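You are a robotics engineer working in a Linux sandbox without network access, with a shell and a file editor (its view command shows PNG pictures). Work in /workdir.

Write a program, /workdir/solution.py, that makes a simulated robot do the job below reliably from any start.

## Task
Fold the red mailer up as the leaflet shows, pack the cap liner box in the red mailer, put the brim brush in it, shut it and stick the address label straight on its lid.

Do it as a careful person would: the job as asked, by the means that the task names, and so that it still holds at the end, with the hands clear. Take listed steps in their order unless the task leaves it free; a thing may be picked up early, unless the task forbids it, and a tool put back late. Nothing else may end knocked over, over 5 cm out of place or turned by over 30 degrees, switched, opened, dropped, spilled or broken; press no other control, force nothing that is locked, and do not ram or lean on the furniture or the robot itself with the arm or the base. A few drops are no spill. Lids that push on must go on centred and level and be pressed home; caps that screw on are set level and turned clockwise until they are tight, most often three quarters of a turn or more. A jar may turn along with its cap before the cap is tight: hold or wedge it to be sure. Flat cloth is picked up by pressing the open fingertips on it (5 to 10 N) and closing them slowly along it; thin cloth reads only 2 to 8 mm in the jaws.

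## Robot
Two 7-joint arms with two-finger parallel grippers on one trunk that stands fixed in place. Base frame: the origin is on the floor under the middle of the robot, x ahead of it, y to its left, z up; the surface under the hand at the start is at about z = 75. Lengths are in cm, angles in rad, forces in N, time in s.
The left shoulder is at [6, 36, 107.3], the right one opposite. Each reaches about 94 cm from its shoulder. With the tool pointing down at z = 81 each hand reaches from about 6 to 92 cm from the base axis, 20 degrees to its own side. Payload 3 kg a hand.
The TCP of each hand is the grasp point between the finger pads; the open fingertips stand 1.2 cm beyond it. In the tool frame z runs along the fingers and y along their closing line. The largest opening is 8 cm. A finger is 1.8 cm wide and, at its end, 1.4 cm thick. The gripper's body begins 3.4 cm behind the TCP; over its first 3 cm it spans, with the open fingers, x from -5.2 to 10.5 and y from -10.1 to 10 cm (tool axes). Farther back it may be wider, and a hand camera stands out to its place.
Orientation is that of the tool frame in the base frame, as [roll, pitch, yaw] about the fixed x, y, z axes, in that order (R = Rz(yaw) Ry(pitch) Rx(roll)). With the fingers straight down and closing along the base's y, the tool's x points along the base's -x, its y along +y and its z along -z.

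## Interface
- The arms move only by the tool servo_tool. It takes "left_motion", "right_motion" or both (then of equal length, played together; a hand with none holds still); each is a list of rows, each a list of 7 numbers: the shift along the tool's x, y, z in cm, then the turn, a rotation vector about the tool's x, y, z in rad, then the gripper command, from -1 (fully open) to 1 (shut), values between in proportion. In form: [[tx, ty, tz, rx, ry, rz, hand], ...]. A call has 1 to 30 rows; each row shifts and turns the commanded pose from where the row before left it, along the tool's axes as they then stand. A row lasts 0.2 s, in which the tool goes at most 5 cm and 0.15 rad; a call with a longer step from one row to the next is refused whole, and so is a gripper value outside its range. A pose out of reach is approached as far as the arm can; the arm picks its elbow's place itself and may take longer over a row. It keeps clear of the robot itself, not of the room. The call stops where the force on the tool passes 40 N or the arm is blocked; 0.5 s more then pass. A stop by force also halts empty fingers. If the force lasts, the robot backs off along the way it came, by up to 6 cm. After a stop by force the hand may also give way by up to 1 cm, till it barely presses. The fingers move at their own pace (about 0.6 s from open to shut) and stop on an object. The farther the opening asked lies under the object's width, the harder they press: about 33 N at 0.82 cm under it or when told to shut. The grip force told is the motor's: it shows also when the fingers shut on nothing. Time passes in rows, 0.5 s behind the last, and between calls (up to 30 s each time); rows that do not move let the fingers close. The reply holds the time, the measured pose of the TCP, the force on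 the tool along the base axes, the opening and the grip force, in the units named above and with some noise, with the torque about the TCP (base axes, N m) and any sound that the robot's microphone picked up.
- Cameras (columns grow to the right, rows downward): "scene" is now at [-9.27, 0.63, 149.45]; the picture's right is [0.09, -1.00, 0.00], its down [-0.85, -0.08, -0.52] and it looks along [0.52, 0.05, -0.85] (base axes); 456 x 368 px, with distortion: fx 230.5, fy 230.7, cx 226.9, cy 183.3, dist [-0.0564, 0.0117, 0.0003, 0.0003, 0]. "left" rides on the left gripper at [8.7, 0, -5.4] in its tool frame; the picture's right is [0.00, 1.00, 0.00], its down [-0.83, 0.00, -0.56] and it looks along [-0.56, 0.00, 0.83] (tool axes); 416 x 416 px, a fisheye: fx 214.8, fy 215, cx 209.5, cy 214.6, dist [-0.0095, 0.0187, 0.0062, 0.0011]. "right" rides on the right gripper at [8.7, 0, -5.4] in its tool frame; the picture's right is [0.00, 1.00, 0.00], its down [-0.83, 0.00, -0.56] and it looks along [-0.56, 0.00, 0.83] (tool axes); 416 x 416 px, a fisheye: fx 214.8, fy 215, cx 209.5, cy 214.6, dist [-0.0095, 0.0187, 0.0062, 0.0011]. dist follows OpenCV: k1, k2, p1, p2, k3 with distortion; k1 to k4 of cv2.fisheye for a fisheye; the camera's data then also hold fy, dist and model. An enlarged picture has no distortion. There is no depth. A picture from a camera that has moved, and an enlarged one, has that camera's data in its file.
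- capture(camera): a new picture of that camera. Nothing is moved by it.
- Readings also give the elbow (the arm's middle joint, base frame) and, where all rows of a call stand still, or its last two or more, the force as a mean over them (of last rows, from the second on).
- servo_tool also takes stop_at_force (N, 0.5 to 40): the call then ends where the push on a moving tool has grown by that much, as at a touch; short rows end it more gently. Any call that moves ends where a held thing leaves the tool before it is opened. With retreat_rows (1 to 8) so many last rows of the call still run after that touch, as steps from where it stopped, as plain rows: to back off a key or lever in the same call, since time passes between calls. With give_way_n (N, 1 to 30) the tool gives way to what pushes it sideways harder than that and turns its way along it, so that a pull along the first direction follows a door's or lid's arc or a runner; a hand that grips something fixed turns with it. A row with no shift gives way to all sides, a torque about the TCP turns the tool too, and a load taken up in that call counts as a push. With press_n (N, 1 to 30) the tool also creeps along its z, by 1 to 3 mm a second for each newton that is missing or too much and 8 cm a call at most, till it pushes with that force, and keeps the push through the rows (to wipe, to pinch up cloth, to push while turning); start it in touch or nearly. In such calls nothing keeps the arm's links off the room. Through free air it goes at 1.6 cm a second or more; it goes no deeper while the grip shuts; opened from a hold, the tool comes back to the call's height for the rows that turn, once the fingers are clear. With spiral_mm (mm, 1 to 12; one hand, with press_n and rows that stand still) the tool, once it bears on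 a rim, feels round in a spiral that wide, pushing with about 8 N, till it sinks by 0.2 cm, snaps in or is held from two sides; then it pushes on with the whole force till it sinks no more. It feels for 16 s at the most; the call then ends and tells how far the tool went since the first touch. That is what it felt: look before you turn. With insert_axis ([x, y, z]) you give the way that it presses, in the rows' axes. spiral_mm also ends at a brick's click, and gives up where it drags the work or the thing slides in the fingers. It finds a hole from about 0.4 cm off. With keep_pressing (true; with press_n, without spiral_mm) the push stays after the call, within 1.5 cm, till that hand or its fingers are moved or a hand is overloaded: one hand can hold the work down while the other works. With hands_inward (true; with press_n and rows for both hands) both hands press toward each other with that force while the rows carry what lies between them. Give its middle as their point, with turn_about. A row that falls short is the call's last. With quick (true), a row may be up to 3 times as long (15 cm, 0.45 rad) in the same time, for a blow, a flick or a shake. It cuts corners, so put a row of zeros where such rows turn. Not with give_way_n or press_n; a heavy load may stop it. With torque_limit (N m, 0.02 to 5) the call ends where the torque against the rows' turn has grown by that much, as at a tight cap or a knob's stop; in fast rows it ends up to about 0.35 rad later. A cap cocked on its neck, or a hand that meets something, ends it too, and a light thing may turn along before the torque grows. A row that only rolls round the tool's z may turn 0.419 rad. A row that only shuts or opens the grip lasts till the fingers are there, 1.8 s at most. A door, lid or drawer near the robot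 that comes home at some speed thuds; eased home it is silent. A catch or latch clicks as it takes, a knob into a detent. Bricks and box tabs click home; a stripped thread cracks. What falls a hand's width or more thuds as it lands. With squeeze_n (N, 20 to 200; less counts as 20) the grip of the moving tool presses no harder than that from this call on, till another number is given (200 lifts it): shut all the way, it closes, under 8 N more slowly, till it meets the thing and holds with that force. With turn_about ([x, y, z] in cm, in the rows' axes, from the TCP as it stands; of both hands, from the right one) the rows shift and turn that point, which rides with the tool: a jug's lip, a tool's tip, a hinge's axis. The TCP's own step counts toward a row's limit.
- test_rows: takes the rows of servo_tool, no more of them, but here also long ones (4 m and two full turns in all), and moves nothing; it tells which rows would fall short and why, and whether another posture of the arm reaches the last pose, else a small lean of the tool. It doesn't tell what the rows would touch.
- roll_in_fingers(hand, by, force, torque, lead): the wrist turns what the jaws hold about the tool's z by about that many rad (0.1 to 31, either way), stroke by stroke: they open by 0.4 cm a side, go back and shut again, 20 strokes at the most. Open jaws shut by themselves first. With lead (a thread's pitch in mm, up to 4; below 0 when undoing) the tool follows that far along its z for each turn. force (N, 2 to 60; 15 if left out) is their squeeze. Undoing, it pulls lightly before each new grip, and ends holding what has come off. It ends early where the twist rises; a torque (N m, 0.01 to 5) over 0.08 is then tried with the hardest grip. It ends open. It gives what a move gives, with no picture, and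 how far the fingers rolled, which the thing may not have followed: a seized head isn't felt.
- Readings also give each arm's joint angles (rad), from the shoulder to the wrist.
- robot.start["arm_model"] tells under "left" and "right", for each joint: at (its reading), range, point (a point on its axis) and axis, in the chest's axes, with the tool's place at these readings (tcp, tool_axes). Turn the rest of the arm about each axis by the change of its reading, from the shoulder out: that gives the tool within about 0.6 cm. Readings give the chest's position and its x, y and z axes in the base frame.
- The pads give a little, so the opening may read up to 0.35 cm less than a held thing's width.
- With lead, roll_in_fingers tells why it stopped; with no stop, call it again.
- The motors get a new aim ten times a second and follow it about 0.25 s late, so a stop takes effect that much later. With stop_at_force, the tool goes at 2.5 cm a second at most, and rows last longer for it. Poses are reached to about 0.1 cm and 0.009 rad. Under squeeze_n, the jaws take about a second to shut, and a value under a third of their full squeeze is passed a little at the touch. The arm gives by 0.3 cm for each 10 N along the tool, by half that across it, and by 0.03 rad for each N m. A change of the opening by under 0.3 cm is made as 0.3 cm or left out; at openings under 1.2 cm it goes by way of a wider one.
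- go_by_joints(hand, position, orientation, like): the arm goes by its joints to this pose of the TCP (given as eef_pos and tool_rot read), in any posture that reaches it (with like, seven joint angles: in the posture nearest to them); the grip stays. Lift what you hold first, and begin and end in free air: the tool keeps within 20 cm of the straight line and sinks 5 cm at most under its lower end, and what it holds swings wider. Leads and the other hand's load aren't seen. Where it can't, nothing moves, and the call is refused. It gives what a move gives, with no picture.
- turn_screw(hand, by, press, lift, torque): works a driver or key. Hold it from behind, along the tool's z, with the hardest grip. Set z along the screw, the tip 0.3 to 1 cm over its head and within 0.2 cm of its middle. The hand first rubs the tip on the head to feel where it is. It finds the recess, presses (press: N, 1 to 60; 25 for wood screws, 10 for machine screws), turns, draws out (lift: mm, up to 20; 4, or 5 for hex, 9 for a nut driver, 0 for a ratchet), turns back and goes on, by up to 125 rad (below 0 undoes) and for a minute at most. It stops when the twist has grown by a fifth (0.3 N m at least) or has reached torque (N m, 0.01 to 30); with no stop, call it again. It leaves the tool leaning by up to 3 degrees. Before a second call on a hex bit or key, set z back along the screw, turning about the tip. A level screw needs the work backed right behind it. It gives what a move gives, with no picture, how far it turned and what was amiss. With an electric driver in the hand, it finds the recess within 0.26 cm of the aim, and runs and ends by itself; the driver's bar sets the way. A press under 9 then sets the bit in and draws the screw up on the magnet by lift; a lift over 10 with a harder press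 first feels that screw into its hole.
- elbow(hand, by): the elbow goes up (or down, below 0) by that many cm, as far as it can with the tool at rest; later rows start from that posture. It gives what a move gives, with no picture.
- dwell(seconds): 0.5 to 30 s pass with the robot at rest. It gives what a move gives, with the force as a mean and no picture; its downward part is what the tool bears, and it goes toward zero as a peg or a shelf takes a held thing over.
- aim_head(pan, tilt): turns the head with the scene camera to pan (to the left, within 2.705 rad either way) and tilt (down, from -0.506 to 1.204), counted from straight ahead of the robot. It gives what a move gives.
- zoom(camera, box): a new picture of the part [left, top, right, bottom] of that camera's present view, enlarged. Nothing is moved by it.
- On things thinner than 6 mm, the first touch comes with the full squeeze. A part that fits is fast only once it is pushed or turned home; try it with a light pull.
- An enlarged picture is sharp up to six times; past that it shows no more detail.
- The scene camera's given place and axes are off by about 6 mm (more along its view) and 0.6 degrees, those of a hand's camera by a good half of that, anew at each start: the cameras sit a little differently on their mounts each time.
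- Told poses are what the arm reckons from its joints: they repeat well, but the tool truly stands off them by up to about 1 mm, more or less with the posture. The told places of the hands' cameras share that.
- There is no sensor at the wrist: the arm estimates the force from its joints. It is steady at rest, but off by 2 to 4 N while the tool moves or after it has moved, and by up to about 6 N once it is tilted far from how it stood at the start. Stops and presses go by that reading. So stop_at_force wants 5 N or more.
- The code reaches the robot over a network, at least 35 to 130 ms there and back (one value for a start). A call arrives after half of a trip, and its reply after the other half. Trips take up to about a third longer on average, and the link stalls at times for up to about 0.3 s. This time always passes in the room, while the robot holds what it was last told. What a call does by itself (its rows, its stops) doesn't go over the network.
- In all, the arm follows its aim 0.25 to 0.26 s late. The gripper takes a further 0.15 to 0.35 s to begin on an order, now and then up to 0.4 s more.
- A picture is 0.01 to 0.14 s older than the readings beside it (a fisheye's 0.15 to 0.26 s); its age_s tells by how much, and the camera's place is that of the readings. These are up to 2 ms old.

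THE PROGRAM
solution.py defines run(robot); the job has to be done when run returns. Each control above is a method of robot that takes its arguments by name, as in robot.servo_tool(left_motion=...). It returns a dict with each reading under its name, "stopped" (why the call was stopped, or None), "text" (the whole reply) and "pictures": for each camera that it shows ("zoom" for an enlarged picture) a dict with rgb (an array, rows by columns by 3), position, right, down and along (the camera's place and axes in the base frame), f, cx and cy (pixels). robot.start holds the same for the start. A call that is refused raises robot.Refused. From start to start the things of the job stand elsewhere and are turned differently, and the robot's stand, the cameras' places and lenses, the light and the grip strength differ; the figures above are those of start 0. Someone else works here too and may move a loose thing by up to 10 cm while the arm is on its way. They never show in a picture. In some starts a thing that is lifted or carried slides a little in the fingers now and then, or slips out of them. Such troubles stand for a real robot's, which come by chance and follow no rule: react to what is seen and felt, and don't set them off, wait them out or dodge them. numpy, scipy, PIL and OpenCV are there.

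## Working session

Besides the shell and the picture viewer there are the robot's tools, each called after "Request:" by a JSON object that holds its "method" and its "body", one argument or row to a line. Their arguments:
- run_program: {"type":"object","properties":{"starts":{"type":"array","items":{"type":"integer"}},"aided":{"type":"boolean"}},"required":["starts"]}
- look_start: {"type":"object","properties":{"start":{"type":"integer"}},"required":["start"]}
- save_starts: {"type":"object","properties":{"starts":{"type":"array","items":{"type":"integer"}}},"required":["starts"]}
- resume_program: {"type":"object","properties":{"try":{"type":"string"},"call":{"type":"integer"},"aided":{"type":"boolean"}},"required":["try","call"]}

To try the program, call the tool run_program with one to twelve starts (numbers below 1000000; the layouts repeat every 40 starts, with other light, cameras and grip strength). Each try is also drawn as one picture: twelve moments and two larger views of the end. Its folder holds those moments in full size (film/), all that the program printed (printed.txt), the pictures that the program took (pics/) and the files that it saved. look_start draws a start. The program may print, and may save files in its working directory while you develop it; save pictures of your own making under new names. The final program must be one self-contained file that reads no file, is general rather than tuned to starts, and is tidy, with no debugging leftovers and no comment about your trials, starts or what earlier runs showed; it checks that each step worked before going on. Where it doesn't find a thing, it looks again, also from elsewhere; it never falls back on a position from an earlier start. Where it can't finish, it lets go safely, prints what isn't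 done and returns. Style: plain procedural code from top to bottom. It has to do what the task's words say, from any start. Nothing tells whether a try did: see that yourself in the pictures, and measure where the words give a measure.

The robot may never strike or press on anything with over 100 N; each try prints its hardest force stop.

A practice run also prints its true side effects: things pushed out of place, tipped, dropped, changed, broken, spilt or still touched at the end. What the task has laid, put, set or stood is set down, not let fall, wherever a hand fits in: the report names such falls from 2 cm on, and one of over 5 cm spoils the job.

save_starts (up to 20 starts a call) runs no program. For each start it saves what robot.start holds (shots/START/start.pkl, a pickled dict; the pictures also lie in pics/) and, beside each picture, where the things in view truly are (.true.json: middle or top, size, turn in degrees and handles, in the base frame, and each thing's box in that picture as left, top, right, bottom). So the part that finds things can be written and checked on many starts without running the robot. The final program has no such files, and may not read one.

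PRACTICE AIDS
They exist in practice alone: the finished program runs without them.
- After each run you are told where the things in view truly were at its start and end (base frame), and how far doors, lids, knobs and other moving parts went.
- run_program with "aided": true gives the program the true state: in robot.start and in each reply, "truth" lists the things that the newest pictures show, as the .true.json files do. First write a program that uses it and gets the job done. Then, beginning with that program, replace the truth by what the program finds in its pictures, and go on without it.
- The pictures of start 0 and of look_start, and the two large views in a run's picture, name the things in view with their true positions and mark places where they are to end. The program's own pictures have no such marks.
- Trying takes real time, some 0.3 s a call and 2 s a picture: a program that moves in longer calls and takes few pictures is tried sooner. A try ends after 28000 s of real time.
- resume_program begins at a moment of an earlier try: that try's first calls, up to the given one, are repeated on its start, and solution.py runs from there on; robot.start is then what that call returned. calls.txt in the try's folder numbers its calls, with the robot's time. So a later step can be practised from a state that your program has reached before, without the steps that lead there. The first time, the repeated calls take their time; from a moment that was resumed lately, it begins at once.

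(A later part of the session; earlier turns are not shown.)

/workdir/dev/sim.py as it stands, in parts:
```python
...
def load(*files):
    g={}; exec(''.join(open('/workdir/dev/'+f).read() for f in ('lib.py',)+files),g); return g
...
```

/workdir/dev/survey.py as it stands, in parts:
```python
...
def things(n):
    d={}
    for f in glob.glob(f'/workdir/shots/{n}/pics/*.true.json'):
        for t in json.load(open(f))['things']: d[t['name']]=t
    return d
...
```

```bash
cd /workdir/dev; cat s2.py; cat laytab.py; cat e11.py; cat mk; cat ts; cat t1.py
```

```text
def other(h): return 'right' if h == 'left' else 'left'
def sg(h): return 1 if h == 'right' else -1
def wait(t): note(S['robot'].dwell(seconds=t))
def look(): S['F'] = true_frame()
def travel(h, T, w, lift=6, via=()):
    """over to T by way of a height, turning with the camera outward"""
    A = C(h); z = max(A[2, 3], T[2, 3]) + lift
    way = [up(A, z - A[2, 3]), *via]
    if gap(A, T)[1] > 1.9:
        way.append(pose([*((A[:2, 3] + T[:2, 3]) / 2), z], axes([0, 0, -1], [-sg(h), 0, 0])))
    move(**{h: [(p, w) for p in way + [up(T, z - T[2, 3]), T]]}, step=4.5, turn=0.148)
def press(h, x, y, lean, w, depth=0.8):
    s = sg(h)
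    H = lambda d: press_pose(x, y, [-lean*s, 0, -1], [0, -s, 0], d)
    travel(h, H(-0.6), w, 3); move(**{h: H(depth)}, step=0.3); log('hold', [h])
def front():
    look()
    def at(a):
        w=np.interp(a,[0,30,60],[5.6,3.6,1.6])
        return along(W(a,6.1,5.5,w/2-0.15,30),np.interp(a,[30,60],[2.0,2.5])),w
    out=shift(at(0)[0],[0,-2.5,0])
    press('left', -6, 4.3, 0.3, 8, 0.7)
    move(right=[up(out,8),out],rgrip=5.6); move(right=[out,at(-3)])
    move(right=[at(b) for b in range(0,66,5)],step=1)
    move(right=[(W(62,3.6,5.5),1.6)]); move(right=[W(62,3.6,5.5)]*2,rgrip=0); log('pinch', ['right'])
def pitched(T, p):
    H = S['F'] @ pose([0, 4.9, 0.15], np.eye(3))
    return H @ pose([0, 0, 0], rot([1, 0, 0], -p)) @ np.linalg.inv(H) @ T
def lean(T, t):
    """turned about the closing axis through the fingertips, wrist going toward the camera's side"""
    return T @ pose([0, 0, 1.2], rot([0, 1, 0], -t)) @ pose([0, 0, -1.2], np.eye(3))
def swing(top):
    lift_off('left', 2.5); press('left', -10, 16.2, 0.36, 1.5, 0.65)
    P = lambda p: pitched(W(max(62 - p, 20), 3.6, 5.5), p)
    way = [P(p) for p in np.linspace(0, top, 13)]
    move(right=way + [way[-1]], step=1.5); log('swing')
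    move(right=[P(p) for p in np.linspace(top, 0.55*top, 6)], step=1.5); log('swung', [])
    lift_off('left', 3); move(left=[shift(C('left'), [-5, 0, 16]), tool([-17, 18, 24], [0, 0, -1], [0, 1, 0])], step=4)
    move(right=[P(p) for p in np.linspace(0.55*top, 0, 7)], step=1.5); log('down', ['right'])
    move(right=[W(b, 3.6, 5.5) for b in np.linspace(62, 108, 6)], step=1.5); log('Ftop', ['right']); move(right=[W(b, 3.6, 5.5) for b in np.linspace(108, 60, 6)], step=1.5)
    move(right=[C('right')]*2, rgrip=3); move(right=along(C('right'), -5)); log('let go', [])
def post(y, z, cam, lean=0, x=1.5):
    """long axis along X; (y,z) is the leading lower edge; cam=+1: camera to the rear, pushing to the front"""
    zz = np.array([0, -cam*sind(lean), -cosd(lean)]); xx = np.array([0, cam*cosd(lean), -sind(lean)])
    return tool(np.array([x, y, z]) + 0.85*xx, zz, np.cross(zz, xx))
def on_wall(a, r, s, lean=0):
    """s=-1 front, +1 back"""
    give = np.interp(a, [100, 140], [0, 0.15])
    return post(s*(4.9 + r*cosd(a) + 0.15*sind(a)), 0.15 + r*sind(a) - 0.15*cosd(a) - give, s, lean)
def crease_front(top):
    way = [post(-11, 3.6, -1), post(-8, 4.4, -1), post(-6, 5.5, -1)] + [on_wall(a, np.interp(a, [90, 130, 157], [5.5, 5, 5]), -1) for a in np.linspace(90, top, 10)]
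    travel('left', way[0], 7, 0, [shift(way[0], [-8, -1, 8])])
    move(left=way + [way[-1]], step=1); log('F'); wait(6)
    move(left=way[:2:-1] + [post(-8, 5.5, -1), post(-8, 14, -1, 0, -6)], step=1.5); log('Frel', [])
    move(left=[tool([-14, 5, 20], [0, 0, -1], [0, 1, 0])], step=4)
def crease_back(top):
    arc = lambda a, r=18.5: post(4.9 + r*cosd(a), r*sind(a), 1, np.interp(a, [20, 60, 100, 135], [12, 20, 20, 0]), -0.5)
    way = [arc(a) for a in np.linspace(30, 118, 10)]
    start = post(24.3, 9.3, 1, 12, -0.5)
    move(left=[shift(start, [-8, 0, 13]), shift(start, [0, 0, 8]), start], lgrip=7, step=4, turn=0.148)
    move(left=way, step=3); log('B', ['left'])
    low = [on_wall(a, 5.2, 1, np.interp(a, [110, 135], [10, 0])) for a in np.linspace(112, top, 7)]
    move(left=[arc(116, 12), low[0]], step=2); log('slid', ['left'])
    move(left=low, step=1); log('Btop'); wait(4)
    move(left=low[::-1] + [arc(108, 12), arc(100), arc(85), post(14, 18, 1, 20, -0.5), post(15, 25, 1, 5, -4)], step=2); log('Brel', [])
    move(left=tool([-16, 5, 24], [0, 0, -1], [0, 1, 0]), step=4)
def part1():
    slide_to(flat_frame(S['edge'] + 7.5, S['bl'] + 24)); front(); swing(104)
def part2():
    look(); press('right', 17.5, 0, 0.36, 7, 0.75); crease_front(149); crease_back(149); lift_off('right', 3)
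def at_front(s, a, r=4.1):
    t = 90 - a; T = tool([5.5*s, -4.9 - r*cosd(a), 0.15 + r*sind(a)], [0, sind(t), -cosd(t)], [0, -s*cosd(t), -s*sind(t)])
    return lean(T, S.get('lean', 20))
def grab_front(h, a, to=90, down=0.2):
    s = sg(h)
    travel(h, at_front(s, a, 8), 3.5, 3); move(**{h: at_front(s, a)}); move(**{h: [(C(h), 0)]*3})
    move(**{h: [at_front(s, b) for b in np.linspace(a, to, 3)] + [up(at_front(s, to), -down)]}, step=1); log('grab', [h])
def let_go(h):
    move(**{h: [(C(h), 3)]}); move(**{h: along(C(h), -5)})
def carry(h, x, y, yaw=-90):
    F1 = pose([x, y, 75], rot([0, 0, 1], yaw)); G = F1 @ np.linalg.inv(S['F']) @ C(h)
    move(**{h: [up(C(h), 0.8), up(G, 0.8), G]}, step=1.5); S['F'] = F1; log('carried', [h])
def park(h, z=20):
    s = sg(h)
    move(**{h: [up(C(h), 4), tool([20*s, -6, z], [0, 0, -1], [0, -s, 0])]}, step=4, turn=0.148)
def finger(s, tip, t, az, w):
    """the inner finger's end at tip; tool leaning out to side s by t, turned toward the front by az, camera on the low side"""
    d = np.array([s*cosd(az), -sind(az), 0]); across = np.array([s*sind(az), cosd(az), 0])
    return tool(tip + across*(w/2 + 0.7), -d*sind(t) - [0, 0, cosd(t)], [d[1], -d[0], 0]), w
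def ears(h, B, F=90, top=146, dwell=4):
    s = sg(h)
    def at(a, e, r, z, W):   # e=+1 back ear, -1 front ear
        g = np.interp(a, [0, 90], [1.1, 1.15])
        return rot([1, 0, 0], e*(W - 90)) @ [s*(8 + r*cosd(a) + g*sind(a)), e*(g*cosd(a) - r*sind(a)), z] + [0, e*4.9, 0.15]
    A = np.linspace(-20, top, 13); I = lambda a, v: np.interp(a, [-12, 5, 20, 35, 50, 70, 100, 130], v)
    way = [finger(s, at(a, -1, 3.3, 3.2, F), 5, 90, 8) for a in A]
    travel(h, shift(way[0][0], [2*s, 0, 0]), 8, 4)
    move(**{h: way}, step=1.5); log('front ear', [h]); wait(dwell)
    move(**{h: way[-2:-6:-1] + [shift(way[-6][0], [3*s, 0, 1])]}, step=1.5); log('rel', [])
    way = [finger(s, at(a, 1, I(a, [3.8, 3.8, 3.8, 3.7, 3.5, 3.3, 3.3, 3.3]), I(a, [4, 4, 4, 4, 3.9, 3.7, 3.4, 3.2]), B), I(a, [40, 39, 36, 33, 29, 25, 22, 20]), I(a, [33, 50, 62, 75, 85, 90, 90, 90]), 8) for a in A]
    move(**{h: [(shift(way[0][0], [2.6*s, -5, 1.5]), 8), shift(way[0][0], [2.6*s, 0, 0.5])]}, step=3); log('ear0', [h])
    move(**{h: way[:5]}, step=1.5); log('ear45', [h])
    move(**{h: way[5:]}, step=1.5); log('back ear', [h]); wait(dwell)
    move(**{h: way[-2:-6:-1] + [shift(way[-6][0], [4*s, -1, 1])]}, step=1.5); log('rel', [])
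def jaw(s, x, z, w, t=0, y=-1.2, f=1):
    """closing along X, camera to the front, leaning out by t; (x, z): the pad's end of the inner (f=1) or outer (f=-1) finger"""
    u = np.array([s*cosd(t), 0, -sind(t)])
    return tool(np.array([s*x, y, z]) + f*u*w/2, [-s*sind(t), 0, -cosd(t)], -s*u), w
def raise_side(h, top, lift=5.5):
    s = sg(h); o = other(h)
    P = lambda x, z, t=40, w=8: jaw(s, x, z, w, t, -1.2, -1)
    travel(h, P(23, 4)[0], 8, 3); held = C(o).copy()
    move(**{h: [P(23, 1.25)], o: up(held, lift)}, step=1.2); log('lifted')
    move(**{h: [P(19.9, 1.25)]}, step=1.5); move(**{o: held}, step=1); log('under', [h])
    def Q(a):
        t = np.interp(a, [45, 88], [40, 8]); c = np.interp(a, [12, 45, 70], [1.5, 1.5, 2.2])
        return P(8.32 + 12.75*cosd(a) - c*sind(t), 0.15 + 12.75*sind(a) - c*cosd(t), t, np.interp(a, [45, 88], [8, 4]))
    move(**{h: [Q(a) for a in np.linspace(12, top, 9)]}, step=2); log('raised', [h])
    low = 0.55*top - 16
    move(**{h: [Q(a) for a in np.linspace(top, low + 6, 5)] + [(shift(Q(low)[0], [3*s, 0, 0]), 8)]}, step=2.5); log('rest', [])
def roll(h, a):
    s = sg(h); P = lambda x, z, t=0: jaw(s, x, z, 8, t)
    z = np.clip(12.7*sind(a) - 2.0, 1.2, 4.6)
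    travel(h, P(23.5, z, 15)[0], 8, 2)
    move(**{h: [P(19.7, z, 15), P(19, 5.3, 15), P(17.5, 7, 15), P(15, 8.3, 10), P(12, 9, 5), P(9, 9.3), P(7, 9.0)]}, step=1.5); log('up', [h])
    move(**{h: [P(5.5, 8.2), P(4.8, 6.5)]}, step=1); log('over', [h])
    move(**{h: [jaw(s, 4.6, 5, 7), jaw(s, 5, 3.6, 5), jaw(s, 5.8, 3.2, 2.7)]}, step=0.7); log('cage', [h])
def push_back(h):
    s = sg(h); T = lambda y, z, w: (tool([4.5*s, y, z], [0, 0, -1], [0, -s, 0]), w)
    A = C(h); move(**{h: [(shift(up(A, 100 - A[2, 3]), [0, 3, 0]), 8), T(10.5, 24, 8), T(10.5, 17.5, 8)]}, step=4, turn=0.148)
    move(**{h: [T(5, 18, 4), T(2.0, 18, 4)]}, step=1.5); log('pushed', [])
    move(**{h: [T(6.5, 18, 8), T(6.5, 24, 8), (tool([20*s, 0, 22], [0, 0, -1], [0, -s, 0]), 8)]}, step=3); log('left it', [])
def click(h):
    s = sg(h); Q = lambda z, w: (jaw(s, 7.75, z, 0)[0], w); heard = False
    move(**{h: [Q(2.5, 2.5), Q(2.4, 1.3)]}, step=0.4)
    for w, hard in ((1.02, 1.4), (0.96, 1.3), (1.06, 1.25)):
        move(**{h: [Q(2.25, 1.6)]*2}); S['grip'][h] = 1 - w/4; move(**{h: [C(h)]*3}); chain('shut', h)
        r = move(**{h: [Q(hard, w)]*4}, step=0.15); chain('press', h); heard |= 'click' in r['text']
        if heard: break
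        move(**{h: [Q(2.25, w)]}, step=0.3)
    move(**{h: [Q(2.2, 1.3), Q(2.6, 3.5), Q(9, 3.5)]}, step=1.5); chain('open', h)
    return heard
def chain(tag, h='left'):
    a, b, c = (ang(f'{h} {n}') for n in ('outer wall', 'wall top', 'inner wall')); r = S['last']; Fi = np.linalg.inv(S['F'])
    p = np.array([8.32, 0.15]) + sum(l*np.array([cosd(t), sind(t)]) for l, t in ((6.11, a), (0.67, a+b), (6.05, a+b+c)))
    say(f"[{tag}] t={r['time']} {fmt([a,b,c],1)} end{fmt(p)} tip{fmt((Fi @ S[h] @ [0,0,1.2,1])[:3])} f{fmt(Fi[:3,:3] @ r[h+'_wrist_force'],0)} w{r[h+'_width']} F{ang('front wall'):.1f} B{ang('back wall'):.1f}")
def at_tuck(s, B, lid, r=3.0):
    d = lambda a: np.array([0, cosd(a), sind(a)]); p = np.array([3.5*s, 4.9, 0.15]) + 6.1*d(B) + (9.46 + r)*d(B + lid)
    return lean(tool(p + [0.7*s, 0, 0], -d(B + lid), s*d(B + lid + 90)), 25)
def hold_tuck(h, B, lid):
    s = sg(h); T = at_tuck(s, B, lid)
    A = C(h); move(**{h: [(up(A, 5), 7), shift(up(A, 26 + 75 - A[2, 3]), [3*s, 0, 0]), along(T, -6), T]}, step=4, turn=0.148); move(**{h: [(T, 0)]*4}); log('tuck', [h])
def drop_tuck(h):
    s = sg(h)
    move(**{h: [(C(h), 6)]}); move(**{h: [along(C(h), -5), tool([20*s, -2, 25], [0, 0, -1], [0, -s, 0])]}, step=4)
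def side(h, at, top):
    look(); grab_front(other(h), ang('front wall')); look(); carry(other(h), *at); look()
    ears(h, ang('back wall')); raise_side(h, top)
def w1(): side('right', (max(S['edge'] + 6.5, 46), S['bl'] + 32), 55); park('right'); let_go('left'); park('left')
def w2():
    side('left', (max(S['edge'] + 6.5, 52), S['bl'] + 17), 70); push_back('left'); roll('left', ang('left outer wall'))
    move(right=[up(at_front(1, 87), -0.1)])
    return click('left')
def w2b():
    let_go('right'); look(); log('free', []); B, lid = ang('back wall'), ang('lid'); hold_tuck('right', B, lid)
    move(right=[at_tuck(1, b, lid) for b in np.linspace(B, 92, 4)], step=1); log('pushed'); look()
    return click('left')
def w3():
    park('left'); look(); carry('right', max(S['edge'] + 6.5, 50), S['bl'] + 28); let_go('right'); park('right')
    look(); hold_tuck('left', ang('back wall'), ang('lid')); look()
    roll('right', ang('right outer wall')); click('right'); park('right'); drop_tuck('left')
def ang(n): return S['truth'].get('red mailer '+n, {'now': 6})['now']

def flat_frame(x, y, yaw=-90): return pose([x, y, 75], rot([0, 0, 1], yaw))
SHOULDER = {'left': np.array([6, 36]), 'right': np.array([6, -36])}
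def in_corner(h, F, mid, corner, play=0.4):
    x, y = corner; out = mid[:3, :3].T @ [0, -sg(h), 0]
    k = int(abs(out[1]) > abs(out[0])); cam = np.eye(3)[k]*np.sign(out[k]); half = np.array([0.9, 1.35])[::1 - 2*k]
    p = np.array([x, y]) + np.sign([x, y])*(half + play)
    return F @ pose([*p, 1.2 + S.get('ztip', 0.1)], axes([0, 0, -1], np.cross([0, 0, -1], cam)))
def slide_to(goal):
    for attempt in range(7):
        look(); F = S['F']; e, a = gap(F, goal); log('at', [])
        if abs(F[0, 3] - goal[0, 3]) < 0.9 and e < 1.6 and a < 0.1: return True
        plans = []
        for part in (1, 0.7, 0.5, 0.35, 0.2):
            G = between(F, goal, part); G[:3, 3] = goal[:3, 3]; mid = between(F, G, 0.5)
            for pair in (((-12.55, 5.07), (12.55, -5.07)), ((12.55, 5.07), (-12.55, -5.07)), ((-7.2, 19.9), (12.55, -5.07)), ((7.2, 19.9), (-12.55, -5.07))):
                for l, r in (pair, pair[::-1]):
                    ways = {h: [in_corner(h, between(F, G, u), mid, c) for u in np.linspace(0, 1, 7)] for h, c in zip(SIDES, (l, r))}
                    far = max(np.linalg.norm(T[:2, 3] - SHOULDER[h]) for h in SIDES for T in ways[h])
                    apart = min(p[1, 3] - q[1, 3] for p, q in zip(*ways.values()))
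                    tips = np.array([(T @ [*p, 0, 1])[:2] for T in ways['left'] for p in ((11.5, 0), (0, 10.5), (0, -10.5))])
                    over = max(np.minimum(tips[:, 0] - S['edge'] - 16, tips[:, 1] - S['bl'] - 47).max(), 0)
                    plans.append((part - 0.2*over - 0.5*max(far - 77, 0) - 0.1*max(12 - apart, 0) + 0.001*(apart - far) - 0.03*(max(l[1], r[1]) > 10), ways, l, r, part, far, apart))
        best = max(plans, key=lambda p: p[0]); ways = best[1]; say('plan', best[2:5], fmt(best[5:], 0))
        move(**{h: [(up(ways[h][0], d), 0) for d in (8, 1.5, 0.7, 0.35, 0.15, 0)] for h in SIDES}, step=4, turn=0.148)
        move(**ways, step=1.2, turn=0.08)
        move(**{h: up(C(h), 6) for h in SIDES})
LAY = [(61.0, 16.4, 40.0, 60.8, -14.9, -86.0), (60.9, 20.9, 45.0, 68.1, -10.3, -74.0), (63.2, 31.0, 45.0, 67.7, -2.6, -84.0), (49.7, 20.3, 35.0, 57.8, -9.0, -84.0), (54.1, 22.5, 40.0, 58.1, -12.3, -90.0), (55.2, 20.4, 40.0, 63.2, -14.5, -77.0), (59.9, 22.1, 40.0, 64.2, -11.0, 85.0), (67.1, 25.5, 50.0, 72.8, -7.9, -82.0), (59.4, 11.0, 45.0, 64.5, -27.9, -84.0), (62.3, 19.3, 45.0, 69.6, -9.2, -91.0), (56.0, 16.2, 45.0, 68.9, -18.3, -85.0), (62.9, 29.5, 50.0, 74.2, -3.5, -85.0), (54.5, 14.4, 40.0, 61.0, -18.8, -74.0), (55.5, 21.4, 45.0, 57.2, -20.3, 179.0), (56.4, 24.1, 45.0, 67.1, -5.1, -91.0), (62.4, 25.9, 50.0, 72.0, -6.6, -80.0), (61.6, 15.0, 45.0, 64.9, -19.2, -93.0), (58.3, 14.5, 40.0, 62.0, -19.9, -91.0), (52.1, 23.6, 35.0, 54.1, -9.9, -87.0), (65.5, 15.6, 50.0, 73.8, -16.5, -92.0), (56.0, 14.3, 45.0, 67.6, -17.7, -91.0), (66.3, 10.9, 50.0, 75.3, -21.3, -101.0), (48.9, 15.1, 35.0, 57.3, -16.5, -82.0), (53.1, 20.2, 40.0, 59.1, -15.0, -93.0), (51.2, 18.6, 35.0, 56.3, -17.0, -90.0), (54.7, 5.4, 40.0, 64.4, -23.1, -93.0), (59.1, 19.3, 45.0, 69.3, -12.7, -84.0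), (57.8, 26.4, 40.0, 61.7, -4.0, -83.0), (44.8, 5.6, 35.0, 56.0, -28.4, -94.0), (56.1, 30.8, 40.0, 60.8, -4.1, -79.0), (56.1, 10.9, 35.0, 58.6, -21.1, -80.0), (47.6, 28.2, 35.0, 55.0, -8.8, -88.0), (57.0, 14.2, 40.0, 62.1, -20.3, -72.0), (63.9, 7.2, 50.0, 74.1, -25.1, -94.0), (62.5, 24.2, 50.0, 71.0, -11.2, -85.0), (62.6, 17.8, 45.0, 63.2, -15.8, -89.0), (56.3, 17.3, 45.0, 63.9, -17.5, 90.0), (56.9, 17.1, 40.0, 62.9, -16.7, -101.0), (59.4, 13.7, 40.0, 61.4, -19.3, -92.0), (53.1, 14.1, 35.0, 44.7, -27.8, 178.0)]
def layout():
    m = S['truth']['red mailer']['centre']; r = min(LAY, key=lambda r: np.hypot(r[0]-m[0], r[1]-m[1]))
    S['edge'] = r[2]; S['board'] = pose([r[3], r[4], 75], rot([0, 0, 1], r[5]))
    c = np.array([(S['board'] @ [i*7.5, j*16.5, 0, 1])[:2] for i in (-1, 1) for j in (-1, 1)]); c = c[np.argsort(-c[:, 1])[:2]]; c = c[np.argsort(c[:, 0])]
    S['bl'] = float(max(np.interp([r[2] + 1, r[2] + 19], c[:, 0], c[:, 1])))
    say('layout', LAY.index(r), 'edge', r[2], 'bl', round(S['bl'], 1))
def main():
    S['edge']=35; S['bl']=-1.9
    look(); w1(); ok = w2(); shot('w2')
    if ok: w3(); shot('w3')
#!/bin/bash
cd /workdir/dev; cat lib.py "$@" > ../solution.py; python3 -m py_compile ../solution.py
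python3 ${1:-t1.py} $2 | sed 's/ t=[0-9.]*//; s/ w[0-9.]* @/ @/' | sed -E "s,[RL][+-]p*:(tuck)=[0-9]*,,g" | grep -v '^ *$'
from sim import *
g=load('s2.py'); globals().update(g)
A={'front wall':54,'back wall':40}
def go():
    move(left=tool([-16, 5, 24], [0, 0, -1], [0, 1, 0]),right=tool([20,-2,25],[0,0,-1],[0,-1,0])); part2()
sim=Sim(at=(47.9,13.6,-90),hard=0.57,ang=A,neg=-90)
try: play(g,sim,go,draw=('F','B','slid','Btop'))
except Halt: pass
```

```bash
cd /workdir; ls runs | tail -8; ls runs/058_start3 runs/058_start3/film; ls pics | head -30; ls dev/*.png; cat runs/058_start3/log.txt | tail -45
```

```text
054_start12
055_start12
056_start37
056_start7
057_start20
057_start3
057_start7
058_start3
runs/058_start3:
calls.txt
film
film.png
log.txt
pics
printed.txt
shots.jpg
solution.py

runs/058_start3/film:
00_0s.png
01_20s.png
02_38s.png
03_54s.png
04_79s.png
05_102s.png
06_136s.png
07_163s.png
08_195s.png
09_233s.png
10_262s.png
11_299s.png
dev/lay0.png
dev/lay1.png
dev/ortho.png
[front ear] t=183.3 L tip[-10.49, -2.01, 3.4] f[-1.2, 1.7, -0.9] w7.99 @[52.0, 15.0, 75.1] -90.0 t0 F=90 LFe=151 RFe=88 LBe=-8 RBe=82 Ro=20 Rt=1
[rel] t=189.9 @[52.0, 15.0, 75.2] -90.0 t0 F=90 B=77 LFe=87 RFe=88 LBe=-8 RBe=82 Ro=20 Rt=1
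[ear0] t=192.7 L tip[-16.22, 12.05, 4.11] f[-0.1, 0.1, -1.2] w8.0 @[52.0, 15.0, 75.2] -90.0 t0 F=90 B=77 RFe=88 LBe=-8 RBe=82 Ro=20 Rt=1 Ri=1
[ear45] t=195.1 L tip[-16.13, 5.79, 4.38] f[-0.4, 1.2, 0.5] w7.96 @[52.0, 15.0, 75.2] -90.0 t0 F=90 LFe=87 RFe=88 LBe=34 RBe=82 Ro=20 Rt=1
[back ear] t=197.5 L tip[-10.51, 2.86, 3.95] f[0.7, 0.5, -0.1] w7.97 @[52.0, 15.0, 75.1] -90.0 t0 F=90 LFe=87 RFe=88 LBe=148 RBe=82 Ro=20 Rt=1
[rel] t=204.3 @[52.0, 15.0, 75.2] -90.0 t0 F=90 LFe=87 RFe=88 LBe=84 RBe=82 Ro=20 Rt=1
  drift right [-0.07, -0.04, -0.28] 0.007 f2 t=208.1
[lifted] t=208.1 L tip[-19.86, -1.09, 3.86] f[-0.4, 0.3, 0.3] w8.0 R tip[5.62, -4.9, 9.53] f[-1.0, -0.2, -1.3] w0.29 @[51.2, 15.0, 78.0] -90.0 t30 F=60 LFe=87 RFe=88 LBe=84 RBe=82 Ro=20 Rt=1 Ri=1
[under] t=211.1 L tip[-16.76, -1.11, 3.9] f[0.8, 1.1, -0.4] w8.0 @[52.1, 15.1, 75.2] -90.0 t1 F=89 B=74 LFe=87 RFe=88 LBe=84 RBe=82 Lo=8 Lt=4 Li=3 Ro=20 Rt=1
[raised] t=213.5 L tip[-9.25, -1.18, 11.21] f[-2.1, 0.9, 0.2] w5.67 @[52.1, 15.1, 75.2] -90.0 t1 F=89 LFe=87 RFe=88 LBe=84 RBe=82 Lo=66 Lt=8 Li=7 Ro=20 Rt=1
[rest] t=215.9 @[52.1, 15.1, 75.2] -90.0 t1 F=89 B=74 LFe=87 RFe=88 RBe=82 Lo=30 Lt=1 Li=1 Ro=20 Rt=1 Ri=1
[pushed] t=222.1 @[51.9, 15.2, 75.2] -89.0 t0 F=89 B=84 lid=11 tuck=7 RFe=88 RBe=82 Ro=20 Rt=1 Ri=1
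[left it] t=224.7 @[52.1, 15.1, 75.2] -90.0 t1 F=89 B=84 lid=2 LFe=87 RFe=88 LBe=84 RBe=82 Ro=20 Rt=1 Ri=1
[up] t=232.7 L tip[-11.06, -1.13, 9.07] f[-3.1, 1.9, -1.0] w7.93 @[52.1, 15.0, 75.2] -90.0 t0 F=89 LFe=90 RFe=88 LBe=90 RBe=82 Lo=90 Lt=34 Li=12 Ro=20 Rt=1
[over] t=234.1 L tip[-8.79, -1.16, 6.57] f[-1.0, 0.8, 1.6] w7.97 @[52.1, 15.0, 75.2] -90.0 t0 F=89 LFe=90 RFe=88 LBe=90 RBe=82 Lo=90 Lt=79 Li=11 Ro=20 Rt=1
[cage] t=236.8 L tip[-7.15, -1.16, 3.3] f[0.0, 1.5, 0.3] w2.72 @[52.0, 15.1, 75.2] -90.0 t0 F=90 B=83 LFe=90 RFe=88 LBe=90 RBe=82 Lo=90 Lt=89 Li=61 Ro=20
  !! right hand out of reach, approached as far as the arm can row 1 (row 1: the arm would meet the other arm; short by 0.3 cm and 0.035 rad)
  drift right [0.34, -0.05, 0.16] 0.037 f2 t=237.6
  stopped: stopped in row 3 (left hand): the held thing left the tool; the commanded p 241.8
[shut] t=243.1 [90.0, 74.9, 104.2] end[7.58, 0.39] tip[-7.76, -1.18, 2.21] f[-1.0, 2.0, -0.0] w1.1 F89.2 B82.8
  >> heard: click
[press] t=245.5 [89.8, 84.0, 95.2] end[7.57, 0.28] tip[-7.76, -1.13, 1.81] f[-1.0, 2.0, 10.0] w1.14 F89.1 B87.8
[open] t=247.5 [89.5, 84.0, 95.3] end[7.58, 0.29] tip[-7.74, -1.25, 8.93] f[0.0, 1.0, -1.0] w3.54 F89.3 B87.8
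   shot w2: @[52.1, 15.0, 75.2] -90.0 t0 F=89 LFe=89 RFe=88 LBe=89 RBe=82 Lo=90 Lt=84 Li=95 Ro=20 Rt=1
  drift right [0.09, -0.14, 0.0] 0.002 f1 t=253.3
[carried] t=253.3 R tip[5.59, -4.92, 4.3] f[-0.5, -0.6, -0.1] w0.29 @[50.0, 26.1, 75.2] -90.0 t0 F=89 B=88 lid=1 tuck=1 RFe=88 RBe=82 Ro=20 Rt=1 Ri=1
[tuck] t=261.6 L tip[-4.21, 5.2, 18.73] f[0.5, -1.3, -0.7] w0.29 @[50.0, 26.1, 75.2] -90.0 t0 B=88 lid=1 LFe=89 LBe=89 Lo=90 Lt=84 Li=95 Ri=1
  stopped: stopped in row 17 (right hand): the force on the tool passed its limit at 4 265.9
[up] t=270.9 R tip[10.98, -1.26, 9.04] f[1.2, 0.8, 2.1] w7.99 @[50.1, 26.5, 75.3] -90.0 t1 F=89 B=89 RFe=89 RBe=88 Ro=81 Rt=51 Ri=12
[over] t=272.3 R tip[8.8, -1.21, 6.59] f[1.2, 0.6, 1.7] w7.97 @[50.1, 26.5, 75.3] -90.0 t1 F=89 B=89 RFe=90 RBe=90 Ro=90 Rt=79 Ri=11
[cage] t=274.3 R tip[7.17, -1.23, 3.37] f[1.3, 0.1, 3.4] w2.75 @[50.2, 26.1, 75.2] -90.0 t0 F=89 B=89 lid=1 RFe=89 RBe=89 Ro=89 Rt=99 Ri=50
  drift right [-0.03, 0.16, 0.56] 0.014 f12 t=276.7
[shut] t=278.1 [90.4, 81.4, 84.5] end[6.18, 0.48] tip[7.58, -1.23, 2.81] f[2.0, -3.0, 12.0] w1.75 F89.3 B89.2
  drift right [-0.0, 0.16, 1.33] 0.012 f36 t=281.3
[press] t=281.3 [90.4, 80.8, 85.5] end[6.22, 0.47] tip[7.58, -1.19, 2.73] f[7.0, -8.0, 34.0] w1.76 F89.3 B89.2
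  drift right [0.12, 0.06, 0.23] 0.011 f1 t=284.8
  stopped: stopped in row 3 (right hand): the held thing left the tool; the commanded  286.5
[shut] t=288.0 [89.9, 77.9, 101.9] end[7.64, 0.35] tip[7.72, -1.08, 2.48] f[1.0, -1.0, 1.0] w0.97 F89.3 B89.5
  >> heard: click
  drift right [0.08, 0.08, 0.52] 0.010 f11 t=290.8
[press] t=290.8 [90.3, 85.3, 94.3] end[7.61, 0.26] tip[7.67, -1.11, 1.82] f[2.0, 0.0, 11.0] w1.01 F89.4 B89.5
  drift right [-0.03, -0.09, -0.55] 0.012 f2 t=292.8
[open] t=292.8 [89.5, 86.7, 92.6] end[7.58, 0.26] tip[7.85, -1.24, 8.45] f[-1.0, -0.0, -1.0] w3.5 F89.4 B89.5
  drift left [0.06, 0.09, 0.24] 0.004 f2 t=299.1
   shot w3: @[50.3, 26.3, 75.1] -90.0 t0 lid=1 tuck=-1 RFe=89 RBe=89 Lo=90 Lt=84 Ro=90 Rt=87 Ri=93
```

View /workdir/start0/pics/000_scene.png

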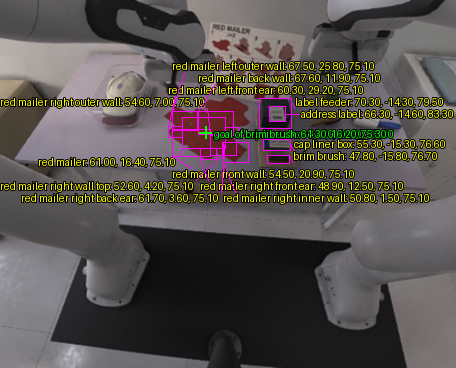

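```bash
cd /workdir; python3 -c "
import json
d=json.load(open('shots/3/pics/000_scene.true.json'))
for t in (d if isinstance(d,list) else d.get('things',d)):
    print(t)
"; ls runs | head -20; ls runs/001*/ runs/001*/pics runs/002*/ runs/002*/pics
```

```text
{'name': 'red mailer', 'centre': [49.7, 20.3, 75.1], 'size': [16.6, 9.8, 0.3], 'yaw': -111.0, 'tilt': 0, 'foot_top_z': [75.0, 75.3], 'box': [200, 160, 236, 186]}
{'name': 'cap liner box', 'centre': [52.3, -9.6, 76.6], 'size': [10.5, 4.5, 1.7], 'yaw': -84.0, 'tilt': 0, 'foot_top_z': [75.8, 77.5], 'box': [266, 171, 288, 182]}
{'name': 'red mailer inside', 'top': [50.1, 20.2, 75.3], 'size': [12.2, 7.1], 'yaw': -111.0}
{'name': 'brim brush', 'centre': [44.9, -10.5, 76.7], 'size': [9.0, 3.2, 1.8], 'yaw': -84.0, 'tilt': 0, 'foot_top_z': [75.8, 77.6], 'box': [268, 185, 287, 194]}
{'name': 'address label', 'centre': [63.3, -8.4, 83.3], 'size': [6.0, 8.5, 0.0], 'yaw': -84.0, 'tilt': 0, 'foot_top_z': [83.2, 83.4], 'box': [273, 145, 285, 158]}
{'name': 'red mailer left outer wall', 'centre': [53.9, 30.9, 75.1], 'moves': 'turns', 'axis': [0.93, -0.37, 0.0], 'pivot': [52.8, 28.1, 75.1], 'now': -0.0, 'shut_open': [90.0, 0.0], 'box': [190, 155, 210, 171]}
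{'name': 'cap brush', 'centre': [65.9, -32.8, 76.6], 'size': [17.5, 3.8, 3.2], 'yaw': -62.0, 'tilt': 0, 'foot_top_z': [75.0, 78.2], 'box': [308, 158, 338, 169]}
{'name': 'red mailer left wall top', 'centre': [55.2, 34.1, 75.1], 'moves': 'turns', 'axis': [0.93, -0.37, 0.0], 'pivot': [55.0, 33.7, 75.1], 'now': -0.0, 'shut_open': [90.0, 0.0]}
{'name': 'red mailer left back ear', 'centre': [60.7, 26.9, 75.1], 'handles': [[60.9, 28.5, 75.1]], 'moves': 'turns', 'axis': [0.93, -0.37, 0.0], 'pivot': [60.1, 24.8, 75.1], 'now': 0.0, 'shut_open': [90.0, 0.0], 'box': [205, 152, 216, 160]}
{'name': 'red mailer left front ear', 'centre': [46.2, 32.6, 75.1], 'handles': [[47.1, 33.9, 75.1]], 'moves': 'turns', 'axis': [0.93, -0.37, 0.0], 'pivot': [45.2, 30.7, 75.1], 'now': -0.0, 'shut_open': [90.0, 0.0], 'box': [188, 169, 199, 179]}
{'name': 'red mailer left inner wall', 'centre': [56.4, 37.1, 75.1], 'handles': [[57.2, 39.2, 75.1]], 'moves': 'turns', 'axis': [0.93, -0.37, 0.0], 'pivot': [55.3, 34.4, 75.1], 'now': -0.0, 'shut_open': [90.0, 0.0], 'box': [182, 151, 201, 165]}
{'name': 'red mailer back wall', 'centre': [57.2, 17.4, 75.1], 'moves': 'turns', 'axis': [-0.37, -0.93, 0.0], 'pivot': [54.3, 18.5, 75.1], 'now': -0.0, 'shut_open': [90.0, 0.0], 'box': [211, 154, 242, 173]}
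{'name': 'label feeder', 'centre': [67.3, -8.0, 79.5], 'size': [12.0, 11.8, 7.5], 'yaw': -84.0, 'tilt': 0, 'foot_top_z': [75.8, 83.3], 'box': [264, 138, 291, 163]}
{'name': 'red mailer front wall', 'centre': [42.4, 23.2, 75.1], 'moves': 'turns', 'axis': [0.37, 0.93, 0.0], 'pivot': [45.2, 22.1, 75.1], 'now': 0.0, 'shut_open': [90.0, 0.0], 'box': [192, 171, 225, 195]}
{'name': 'red mailer left lid wing', 'centre': [67.8, 23.3, 75.1], 'handles': [[69.5, 25.0, 75.1]], 'moves': 'turns', 'axis': [0.93, -0.37, 0.0], 'pivot': [66.9, 21.3, 75.1], 'now': 0.0, 'shut_open': [90.0, 0.0], 'box': [216, 143, 227, 154]}
{'name': 'parcel board', 'centre': [57.8, -9.0, 75.4], 'size': [15.0, 33.0, 0.8], 'yaw': -84.0, 'tilt': 0, 'foot_top_z': [75.0, 75.8], 'box': [261, 147, 293, 199]}
003_start0
004_start0
005_start0
006_start12
007_start12
008_start12
009_start12
010_start12
011_start12
012_start12
013_start12
014_start12
015_start12
016_start12
017_start12
018_start12
019_start12
020_start12
021_start12
022_start12ls: cannot access 'runs/001*/': No such file or directory
ls: cannot access 'runs/001*/pics': No such file or directory
ls: cannot access 'runs/002*/': No such file or directory
ls: cannot access 'runs/002*/pics': No such file or directory
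```

```bash
cd /workdir; ls runs/003_start0 runs/004_start0 runs/005_start0 runs/006_start12; find . -iname "*leaf*" | head; python3 -c "
import json
d=json.load(open('shots/3/pics/000_scene.true.json'))
print(type(d))
import pickle
s=pickle.load(open('shots/3/start.pkl','rb')); print(s.keys())
"; cat dev/survey.py; cat runs/058_start3/printed.txt | tail
```

```text
runs/003_start0:
calls.txt
film
film.png
pics
printed.txt
solution.py

runs/004_start0:
blank.png
calls.txt
film
film.png
leaf.png
pics
printed.txt
solution.py

runs/005_start0:
blank.pkl
calls.txt
film
film.png
grip.pkl
grip.png
pics
printed.txt
solution.py

runs/006_start12:
calls.txt
film
film.png
pics
printed.txt
shots.jpg
solution.py
./runs/004_start0/leaf.png
<class 'dict'>
dict_keys(['stopped', 'text', 'time', 'left_eef_pos', 'left_tool_rot', 'left_wrist_force', 'left_ft_torque', 'left_width', 'left_gripper_force', 'left_joint angles', 'left_elbow', 'right_eef_pos', 'right_tool_rot', 'right_wrist_force', 'right_ft_torque', 'right_width', 'right_gripper_force', 'right_joint angles', 'right_elbow', 'chest position', 'chest axes', 'head pan, tilt', 'pictures', 'arm_model'])
from lib import *
import pickle,json,glob
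def things(n):
    d={}
    for f in glob.glob(f'/workdir/shots/{n}/pics/*.true.json'):
        for t in json.load(open(f))['things']: d[t['name']]=t
    return d
def corners(t):
    c=np.array(t['centre'][:2]); a=np.radians(t['yaw']); u=np.array([np.cos(a),np.sin(a)]); v=np.array([-u[1],u[0]])
    return np.array([c+u*t['size'][0]/2*i+v*t['size'][1]/2*j for i,j in ((1,1),(1,-1),(-1,-1),(-1,1))])
if __name__=='__main__':
  names=set()
  for n in range(40):
    st=pickle.load(open(f'/workdir/shots/{n}/start.pkl','rb')); d=things(n); names|=set(d)
    im=flat(st['pictures']['scene'],pose([0,0,75],np.eye(3)),25,60,-60,-35,0.25).astype(float).mean(2)
    p=np.median(im,0); g=np.abs(np.convolve(p,[1,1,0,-1,-1],'same')); g[:4]=0; g[-4:]=0
    k=np.where(g>0.35*g.max())[0].max(); k=k-4+g[k-4:k+1].argmax()
    l=d['cap liner box']; a=np.radians(l['yaw']); d['parcel board']=dict(centre=[l['centre'][0]-5.5*np.sin(a),l['centre'][1]+5.5*np.cos(a)],size=[15,33],yaw=l['yaw']); b=corners(d['parcel board']); m=d['red mailer']; f=corners(d['label feeder'])
    o=np.argsort(-b[:,1])[:2]; 
    cap=[t for k2,t in d.items() if 'cap' in k2 and 'brush' not in k2 and 'liner' not in k2]
    print(n,'edge %.1f'%(25+k*.25),'m',m['centre'][:2],m['yaw'],'board left',np.round(b[o][np.argsort(b[o][:,0])]).tolist(),'feed x>%.0f y<%.0f'%(f[:,0].min(),f[:,1].max()))
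  print([x for x in names if 'mailer' not in x])
```

View /workdir/runs/004_start0/leaf.png

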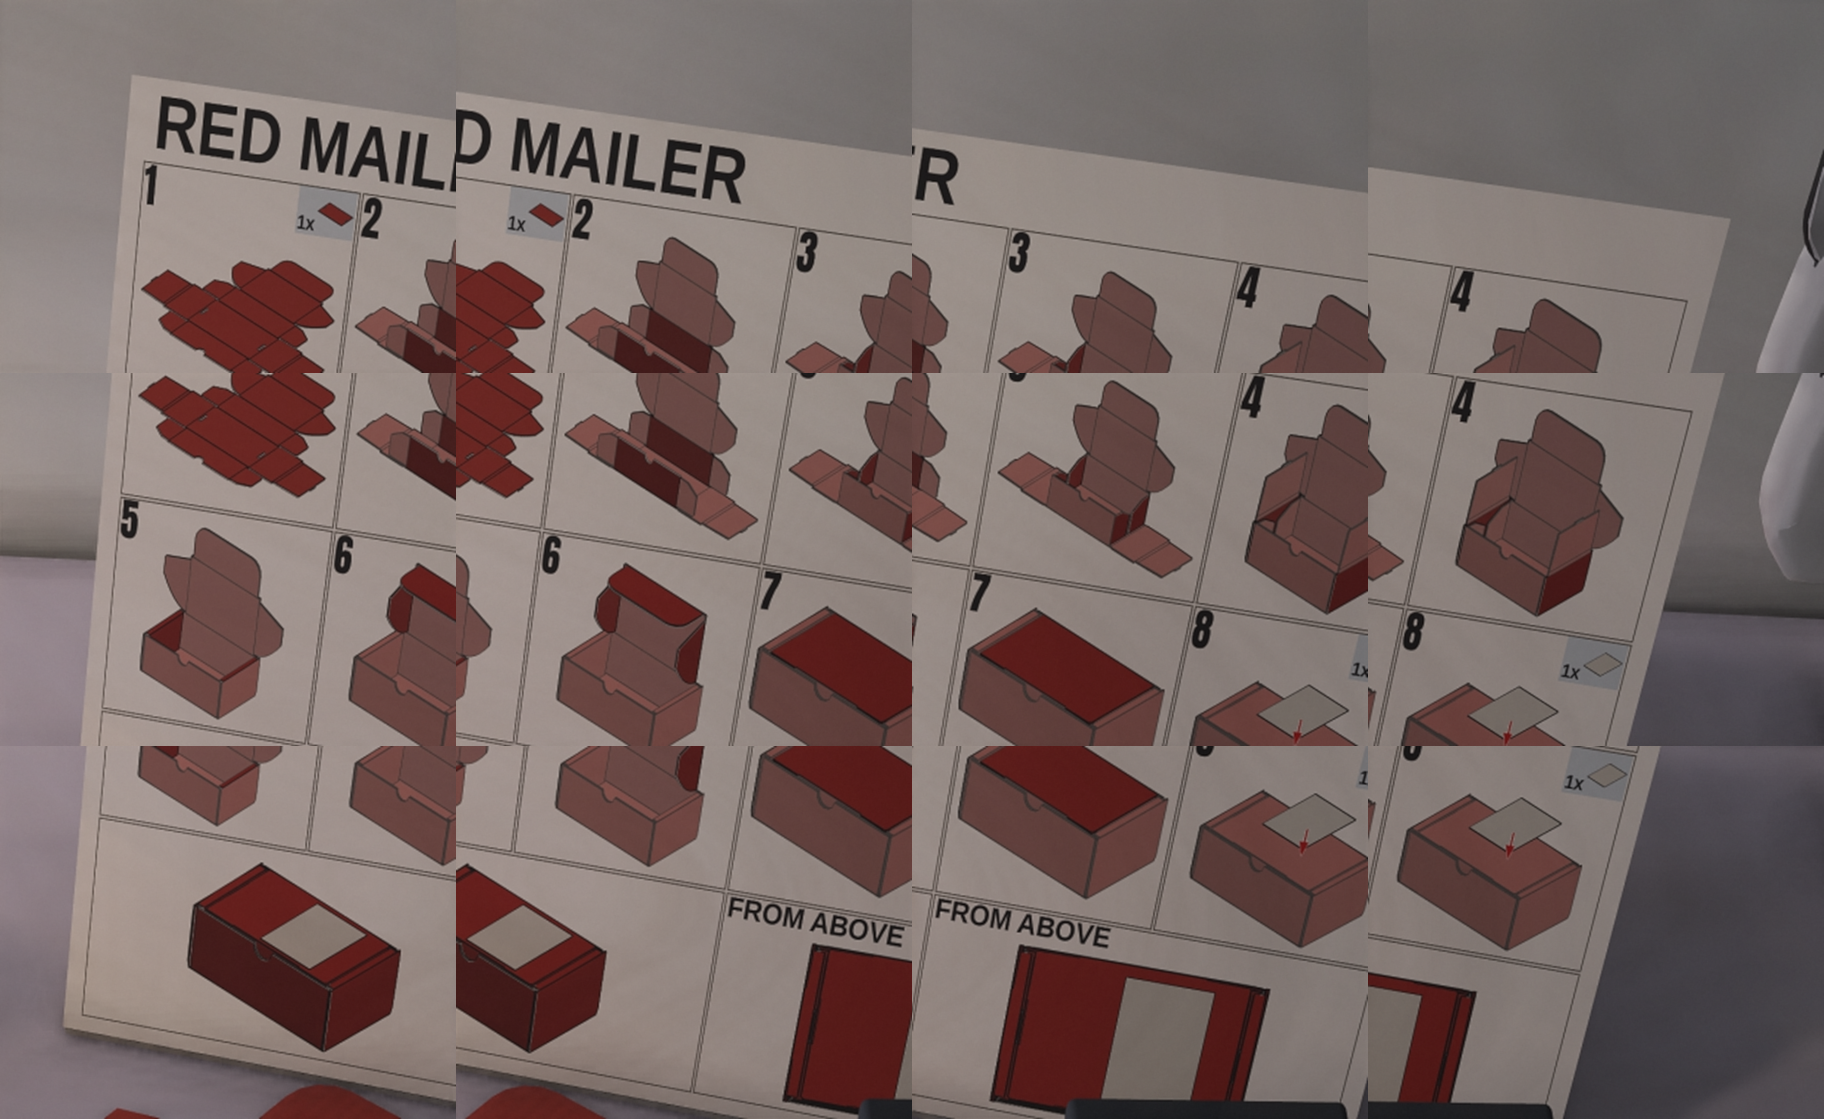

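```bash
cd /workdir/dev; python3 -c "
from survey import *
import json
d=json.load(open('/workdir/shots/3/pics/000_scene.true.json')); print({k:v for k,v in d.items() if k!='things'})
seen={}
for n in range(40):
    t=things(n)
    for k,v in t.items():
        if k not in seen or len(str(v))>len(str(seen[k])): seen[k]=v
for k,v in seen.items(): print(k, {a:b for a,b in v.items() if a not in('name','box')})
"
```

```text
{'time_s': 0.0}
red mailer {'centre': [61.0, 16.4, 75.1], 'size': [16.6, 9.8, 0.3], 'yaw': -125.0, 'tilt': 0, 'foot_top_z': [75.0, 75.3]}
cap liner box {'centre': [52.6, -12.3, 76.6], 'size': [10.5, 4.5, 1.7], 'yaw': -90.0, 'tilt': 0, 'foot_top_z': [75.8, 77.5]}
red mailer inside {'top': [61.3, 16.2, 75.3], 'size': [12.2, 7.1], 'yaw': -125.0}
brim brush {'centre': [50.5, -17.4, 76.7], 'size': [9.0, 3.2, 1.8], 'yaw': -77.0, 'tilt': 0, 'foot_top_z': [75.8, 77.6]}
address label {'centre': [57.2, -25.9, 83.3], 'size': [6.0, 8.5, 0.0], 'yaw': 179.0, 'tilt': 0, 'foot_top_z': [83.2, 83.4]}
red mailer front wall {'centre': [56.1, 14.4, 75.1], 'moves': 'turns', 'axis': [-0.62, 0.78, 0.0], 'pivot': [58.5, 16.3, 75.1], 'now': 0.0, 'shut_open': [90.0, 0.0]}
red mailer right front ear {'centre': [57.9, 13.9, 75.1], 'handles': [[58.7, 12.6, 75.1]], 'moves': 'turns', 'axis': [-0.96, -0.29, 0.0], 'pivot': [57.0, 15.9, 75.1], 'now': -0.0, 'shut_open': [90.0, 0.0]}
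red mailer right outer wall {'centre': [65.4, 19.8, 75.1], 'moves': 'turns', 'axis': [-0.98, -0.2, 0.0], 'pivot': [64.8, 22.8, 75.1], 'now': -0.0, 'shut_open': [90.0, 0.0]}
red mailer right wall top {'centre': [62.8, -3.4, 75.1], 'moves': 'turns', 'axis': [-0.97, -0.23, 0.0], 'pivot': [62.7, -3.1, 75.1], 'now': -0.0, 'shut_open': [90.0, 0.0]}
red mailer left front ear {'centre': [60.3, 29.2, 75.1], 'handles': [[61.5, 30.2, 75.1]], 'moves': 'turns', 'axis': [0.82, -0.57, 0.0], 'pivot': [58.9, 27.5, 75.1], 'now': -0.0, 'shut_open': [90.0, 0.0]}
red mailer right inner wall {'centre': [63.6, -6.6, 75.1], 'handles': [[64.1, -8.8, 75.1]], 'moves': 'turns', 'axis': [-0.97, -0.23, 0.0], 'pivot': [62.9, -3.7, 75.1], 'now': -0.0, 'shut_open': [90.0, 0.0]}
red mailer back wall {'centre': [67.6, 11.9, 75.1], 'moves': 'turns', 'axis': [-0.57, -0.82, 0.0], 'pivot': [65.1, 13.6, 75.1], 'now': -0.0, 'shut_open': [90.0, 0.0]}
red mailer left outer wall {'centre': [67.5, 25.8, 75.1], 'moves': 'turns', 'axis': [0.82, -0.57, 0.0], 'pivot': [65.7, 23.3, 75.1], 'now': -0.0, 'shut_open': [90.0, 0.0]}
red mailer right back ear {'centre': [65.5, 16.7, 75.1], 'handles': [[65.9, 15.1, 75.1]], 'moves': 'turns', 'axis': [-0.9, -0.43, 0.0], 'pivot': [64.8, 18.7, 75.1], 'now': 0.0, 'shut_open': [90.0, 0.0]}
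label feeder {'centre': [70.3, -14.3, 79.5], 'size': [12.0, 11.8, 7.5], 'yaw': -86.0, 'tilt': 0, 'foot_top_z': [75.8, 83.3]}
red mailer left wall top {'centre': [69.4, 28.6, 75.1], 'moves': 'turns', 'axis': [0.82, -0.57, 0.0], 'pivot': [69.2, 28.3, 75.1], 'now': -0.0, 'shut_open': [90.0, 0.0]}
red mailer left back ear {'centre': [70.8, 29.0, 75.1], 'handles': [[70.8, 30.6, 75.1]], 'moves': 'turns', 'axis': [0.97, -0.23, 0.0], 'pivot': [70.5, 26.9, 75.1], 'now': 0.0, 'shut_open': [90.0, 0.0]}
red mailer left inner wall {'centre': [65.0, 38.5, 75.1], 'handles': [[65.5, 40.7, 75.1]], 'moves': 'turns', 'axis': [0.97, -0.23, 0.0], 'pivot': [64.3, 35.6, 75.1], 'now': -0.0, 'shut_open': [90.0, 0.0]}
red mailer lid {'centre': [76.2, 17.3, 75.1], 'moves': 'turns', 'axis': [-0.23, -0.97, 0.0], 'pivot': [71.6, 18.4, 75.1], 'now': -0.0, 'shut_open': [90.0, 0.0]}
parcel board {'centre': [59.1, -15.0, 75.4], 'size': [15.0, 33.0, 0.8], 'yaw': -93.0, 'tilt': 0, 'foot_top_z': [75.0, 75.8]}
cap brush {'centre': [65.9, -47.8, 76.6], 'size': [17.5, 3.8, 3.2], 'yaw': -62.0, 'tilt': 0, 'foot_top_z': [75.0, 78.2]}
red mailer left lid wing {'centre': [67.8, 23.3, 75.1], 'handles': [[69.5, 25.0, 75.1]], 'moves': 'turns', 'axis': [0.93, -0.37, 0.0], 'pivot': [66.9, 21.3, 75.1], 'now': 0.0, 'shut_open': [90.0, 0.0]}
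red mailer tuck flap {'centre': [77.0, 25.9, 75.1], 'handles': [[78.8, 26.7, 75.1]], 'moves': 'turns', 'axis': [0.42, -0.91, 0.0], 'pivot': [74.6, 24.7, 75.1], 'now': -0.0, 'shut_open': [90.0, 0.0]}
lint roller roll {'centre': [72.2, -50.7, 77.6], 'moves': 'turns', 'axis': [0.14, 0.99, 0.0], 'pivot': [71.5, -56.0, 77.6], 'now': 0.0, 'shut_open': [0.0, 360.0]}
sponge {'centre': [89.0, -38.5, 76.6], 'corners': [[93.9, -36.3, 75.3], [85.1, -34.8, 75.3], [84.1, -40.7, 76.7], [92.9, -42.2, 77.9]], 'top_z': 78.2}
red mailer right lid wing {'centre': [76.6, 13.6, 75.1], 'handles': [[78.4, 12.1, 75.1]], 'moves': 'turns', 'axis': [-0.88, -0.47, 0.0], 'pivot': [75.4, 15.5, 75.1], 'now': 0.0, 'shut_open': [90.0, 0.0]}
box lid {'centre': [86.3, 45.8, 85.0], 'size': [23.3, 36.7, 1.5], 'yaw': -88.0, 'tilt': 0, 'foot_top_z': [84.2, 85.8]}
```

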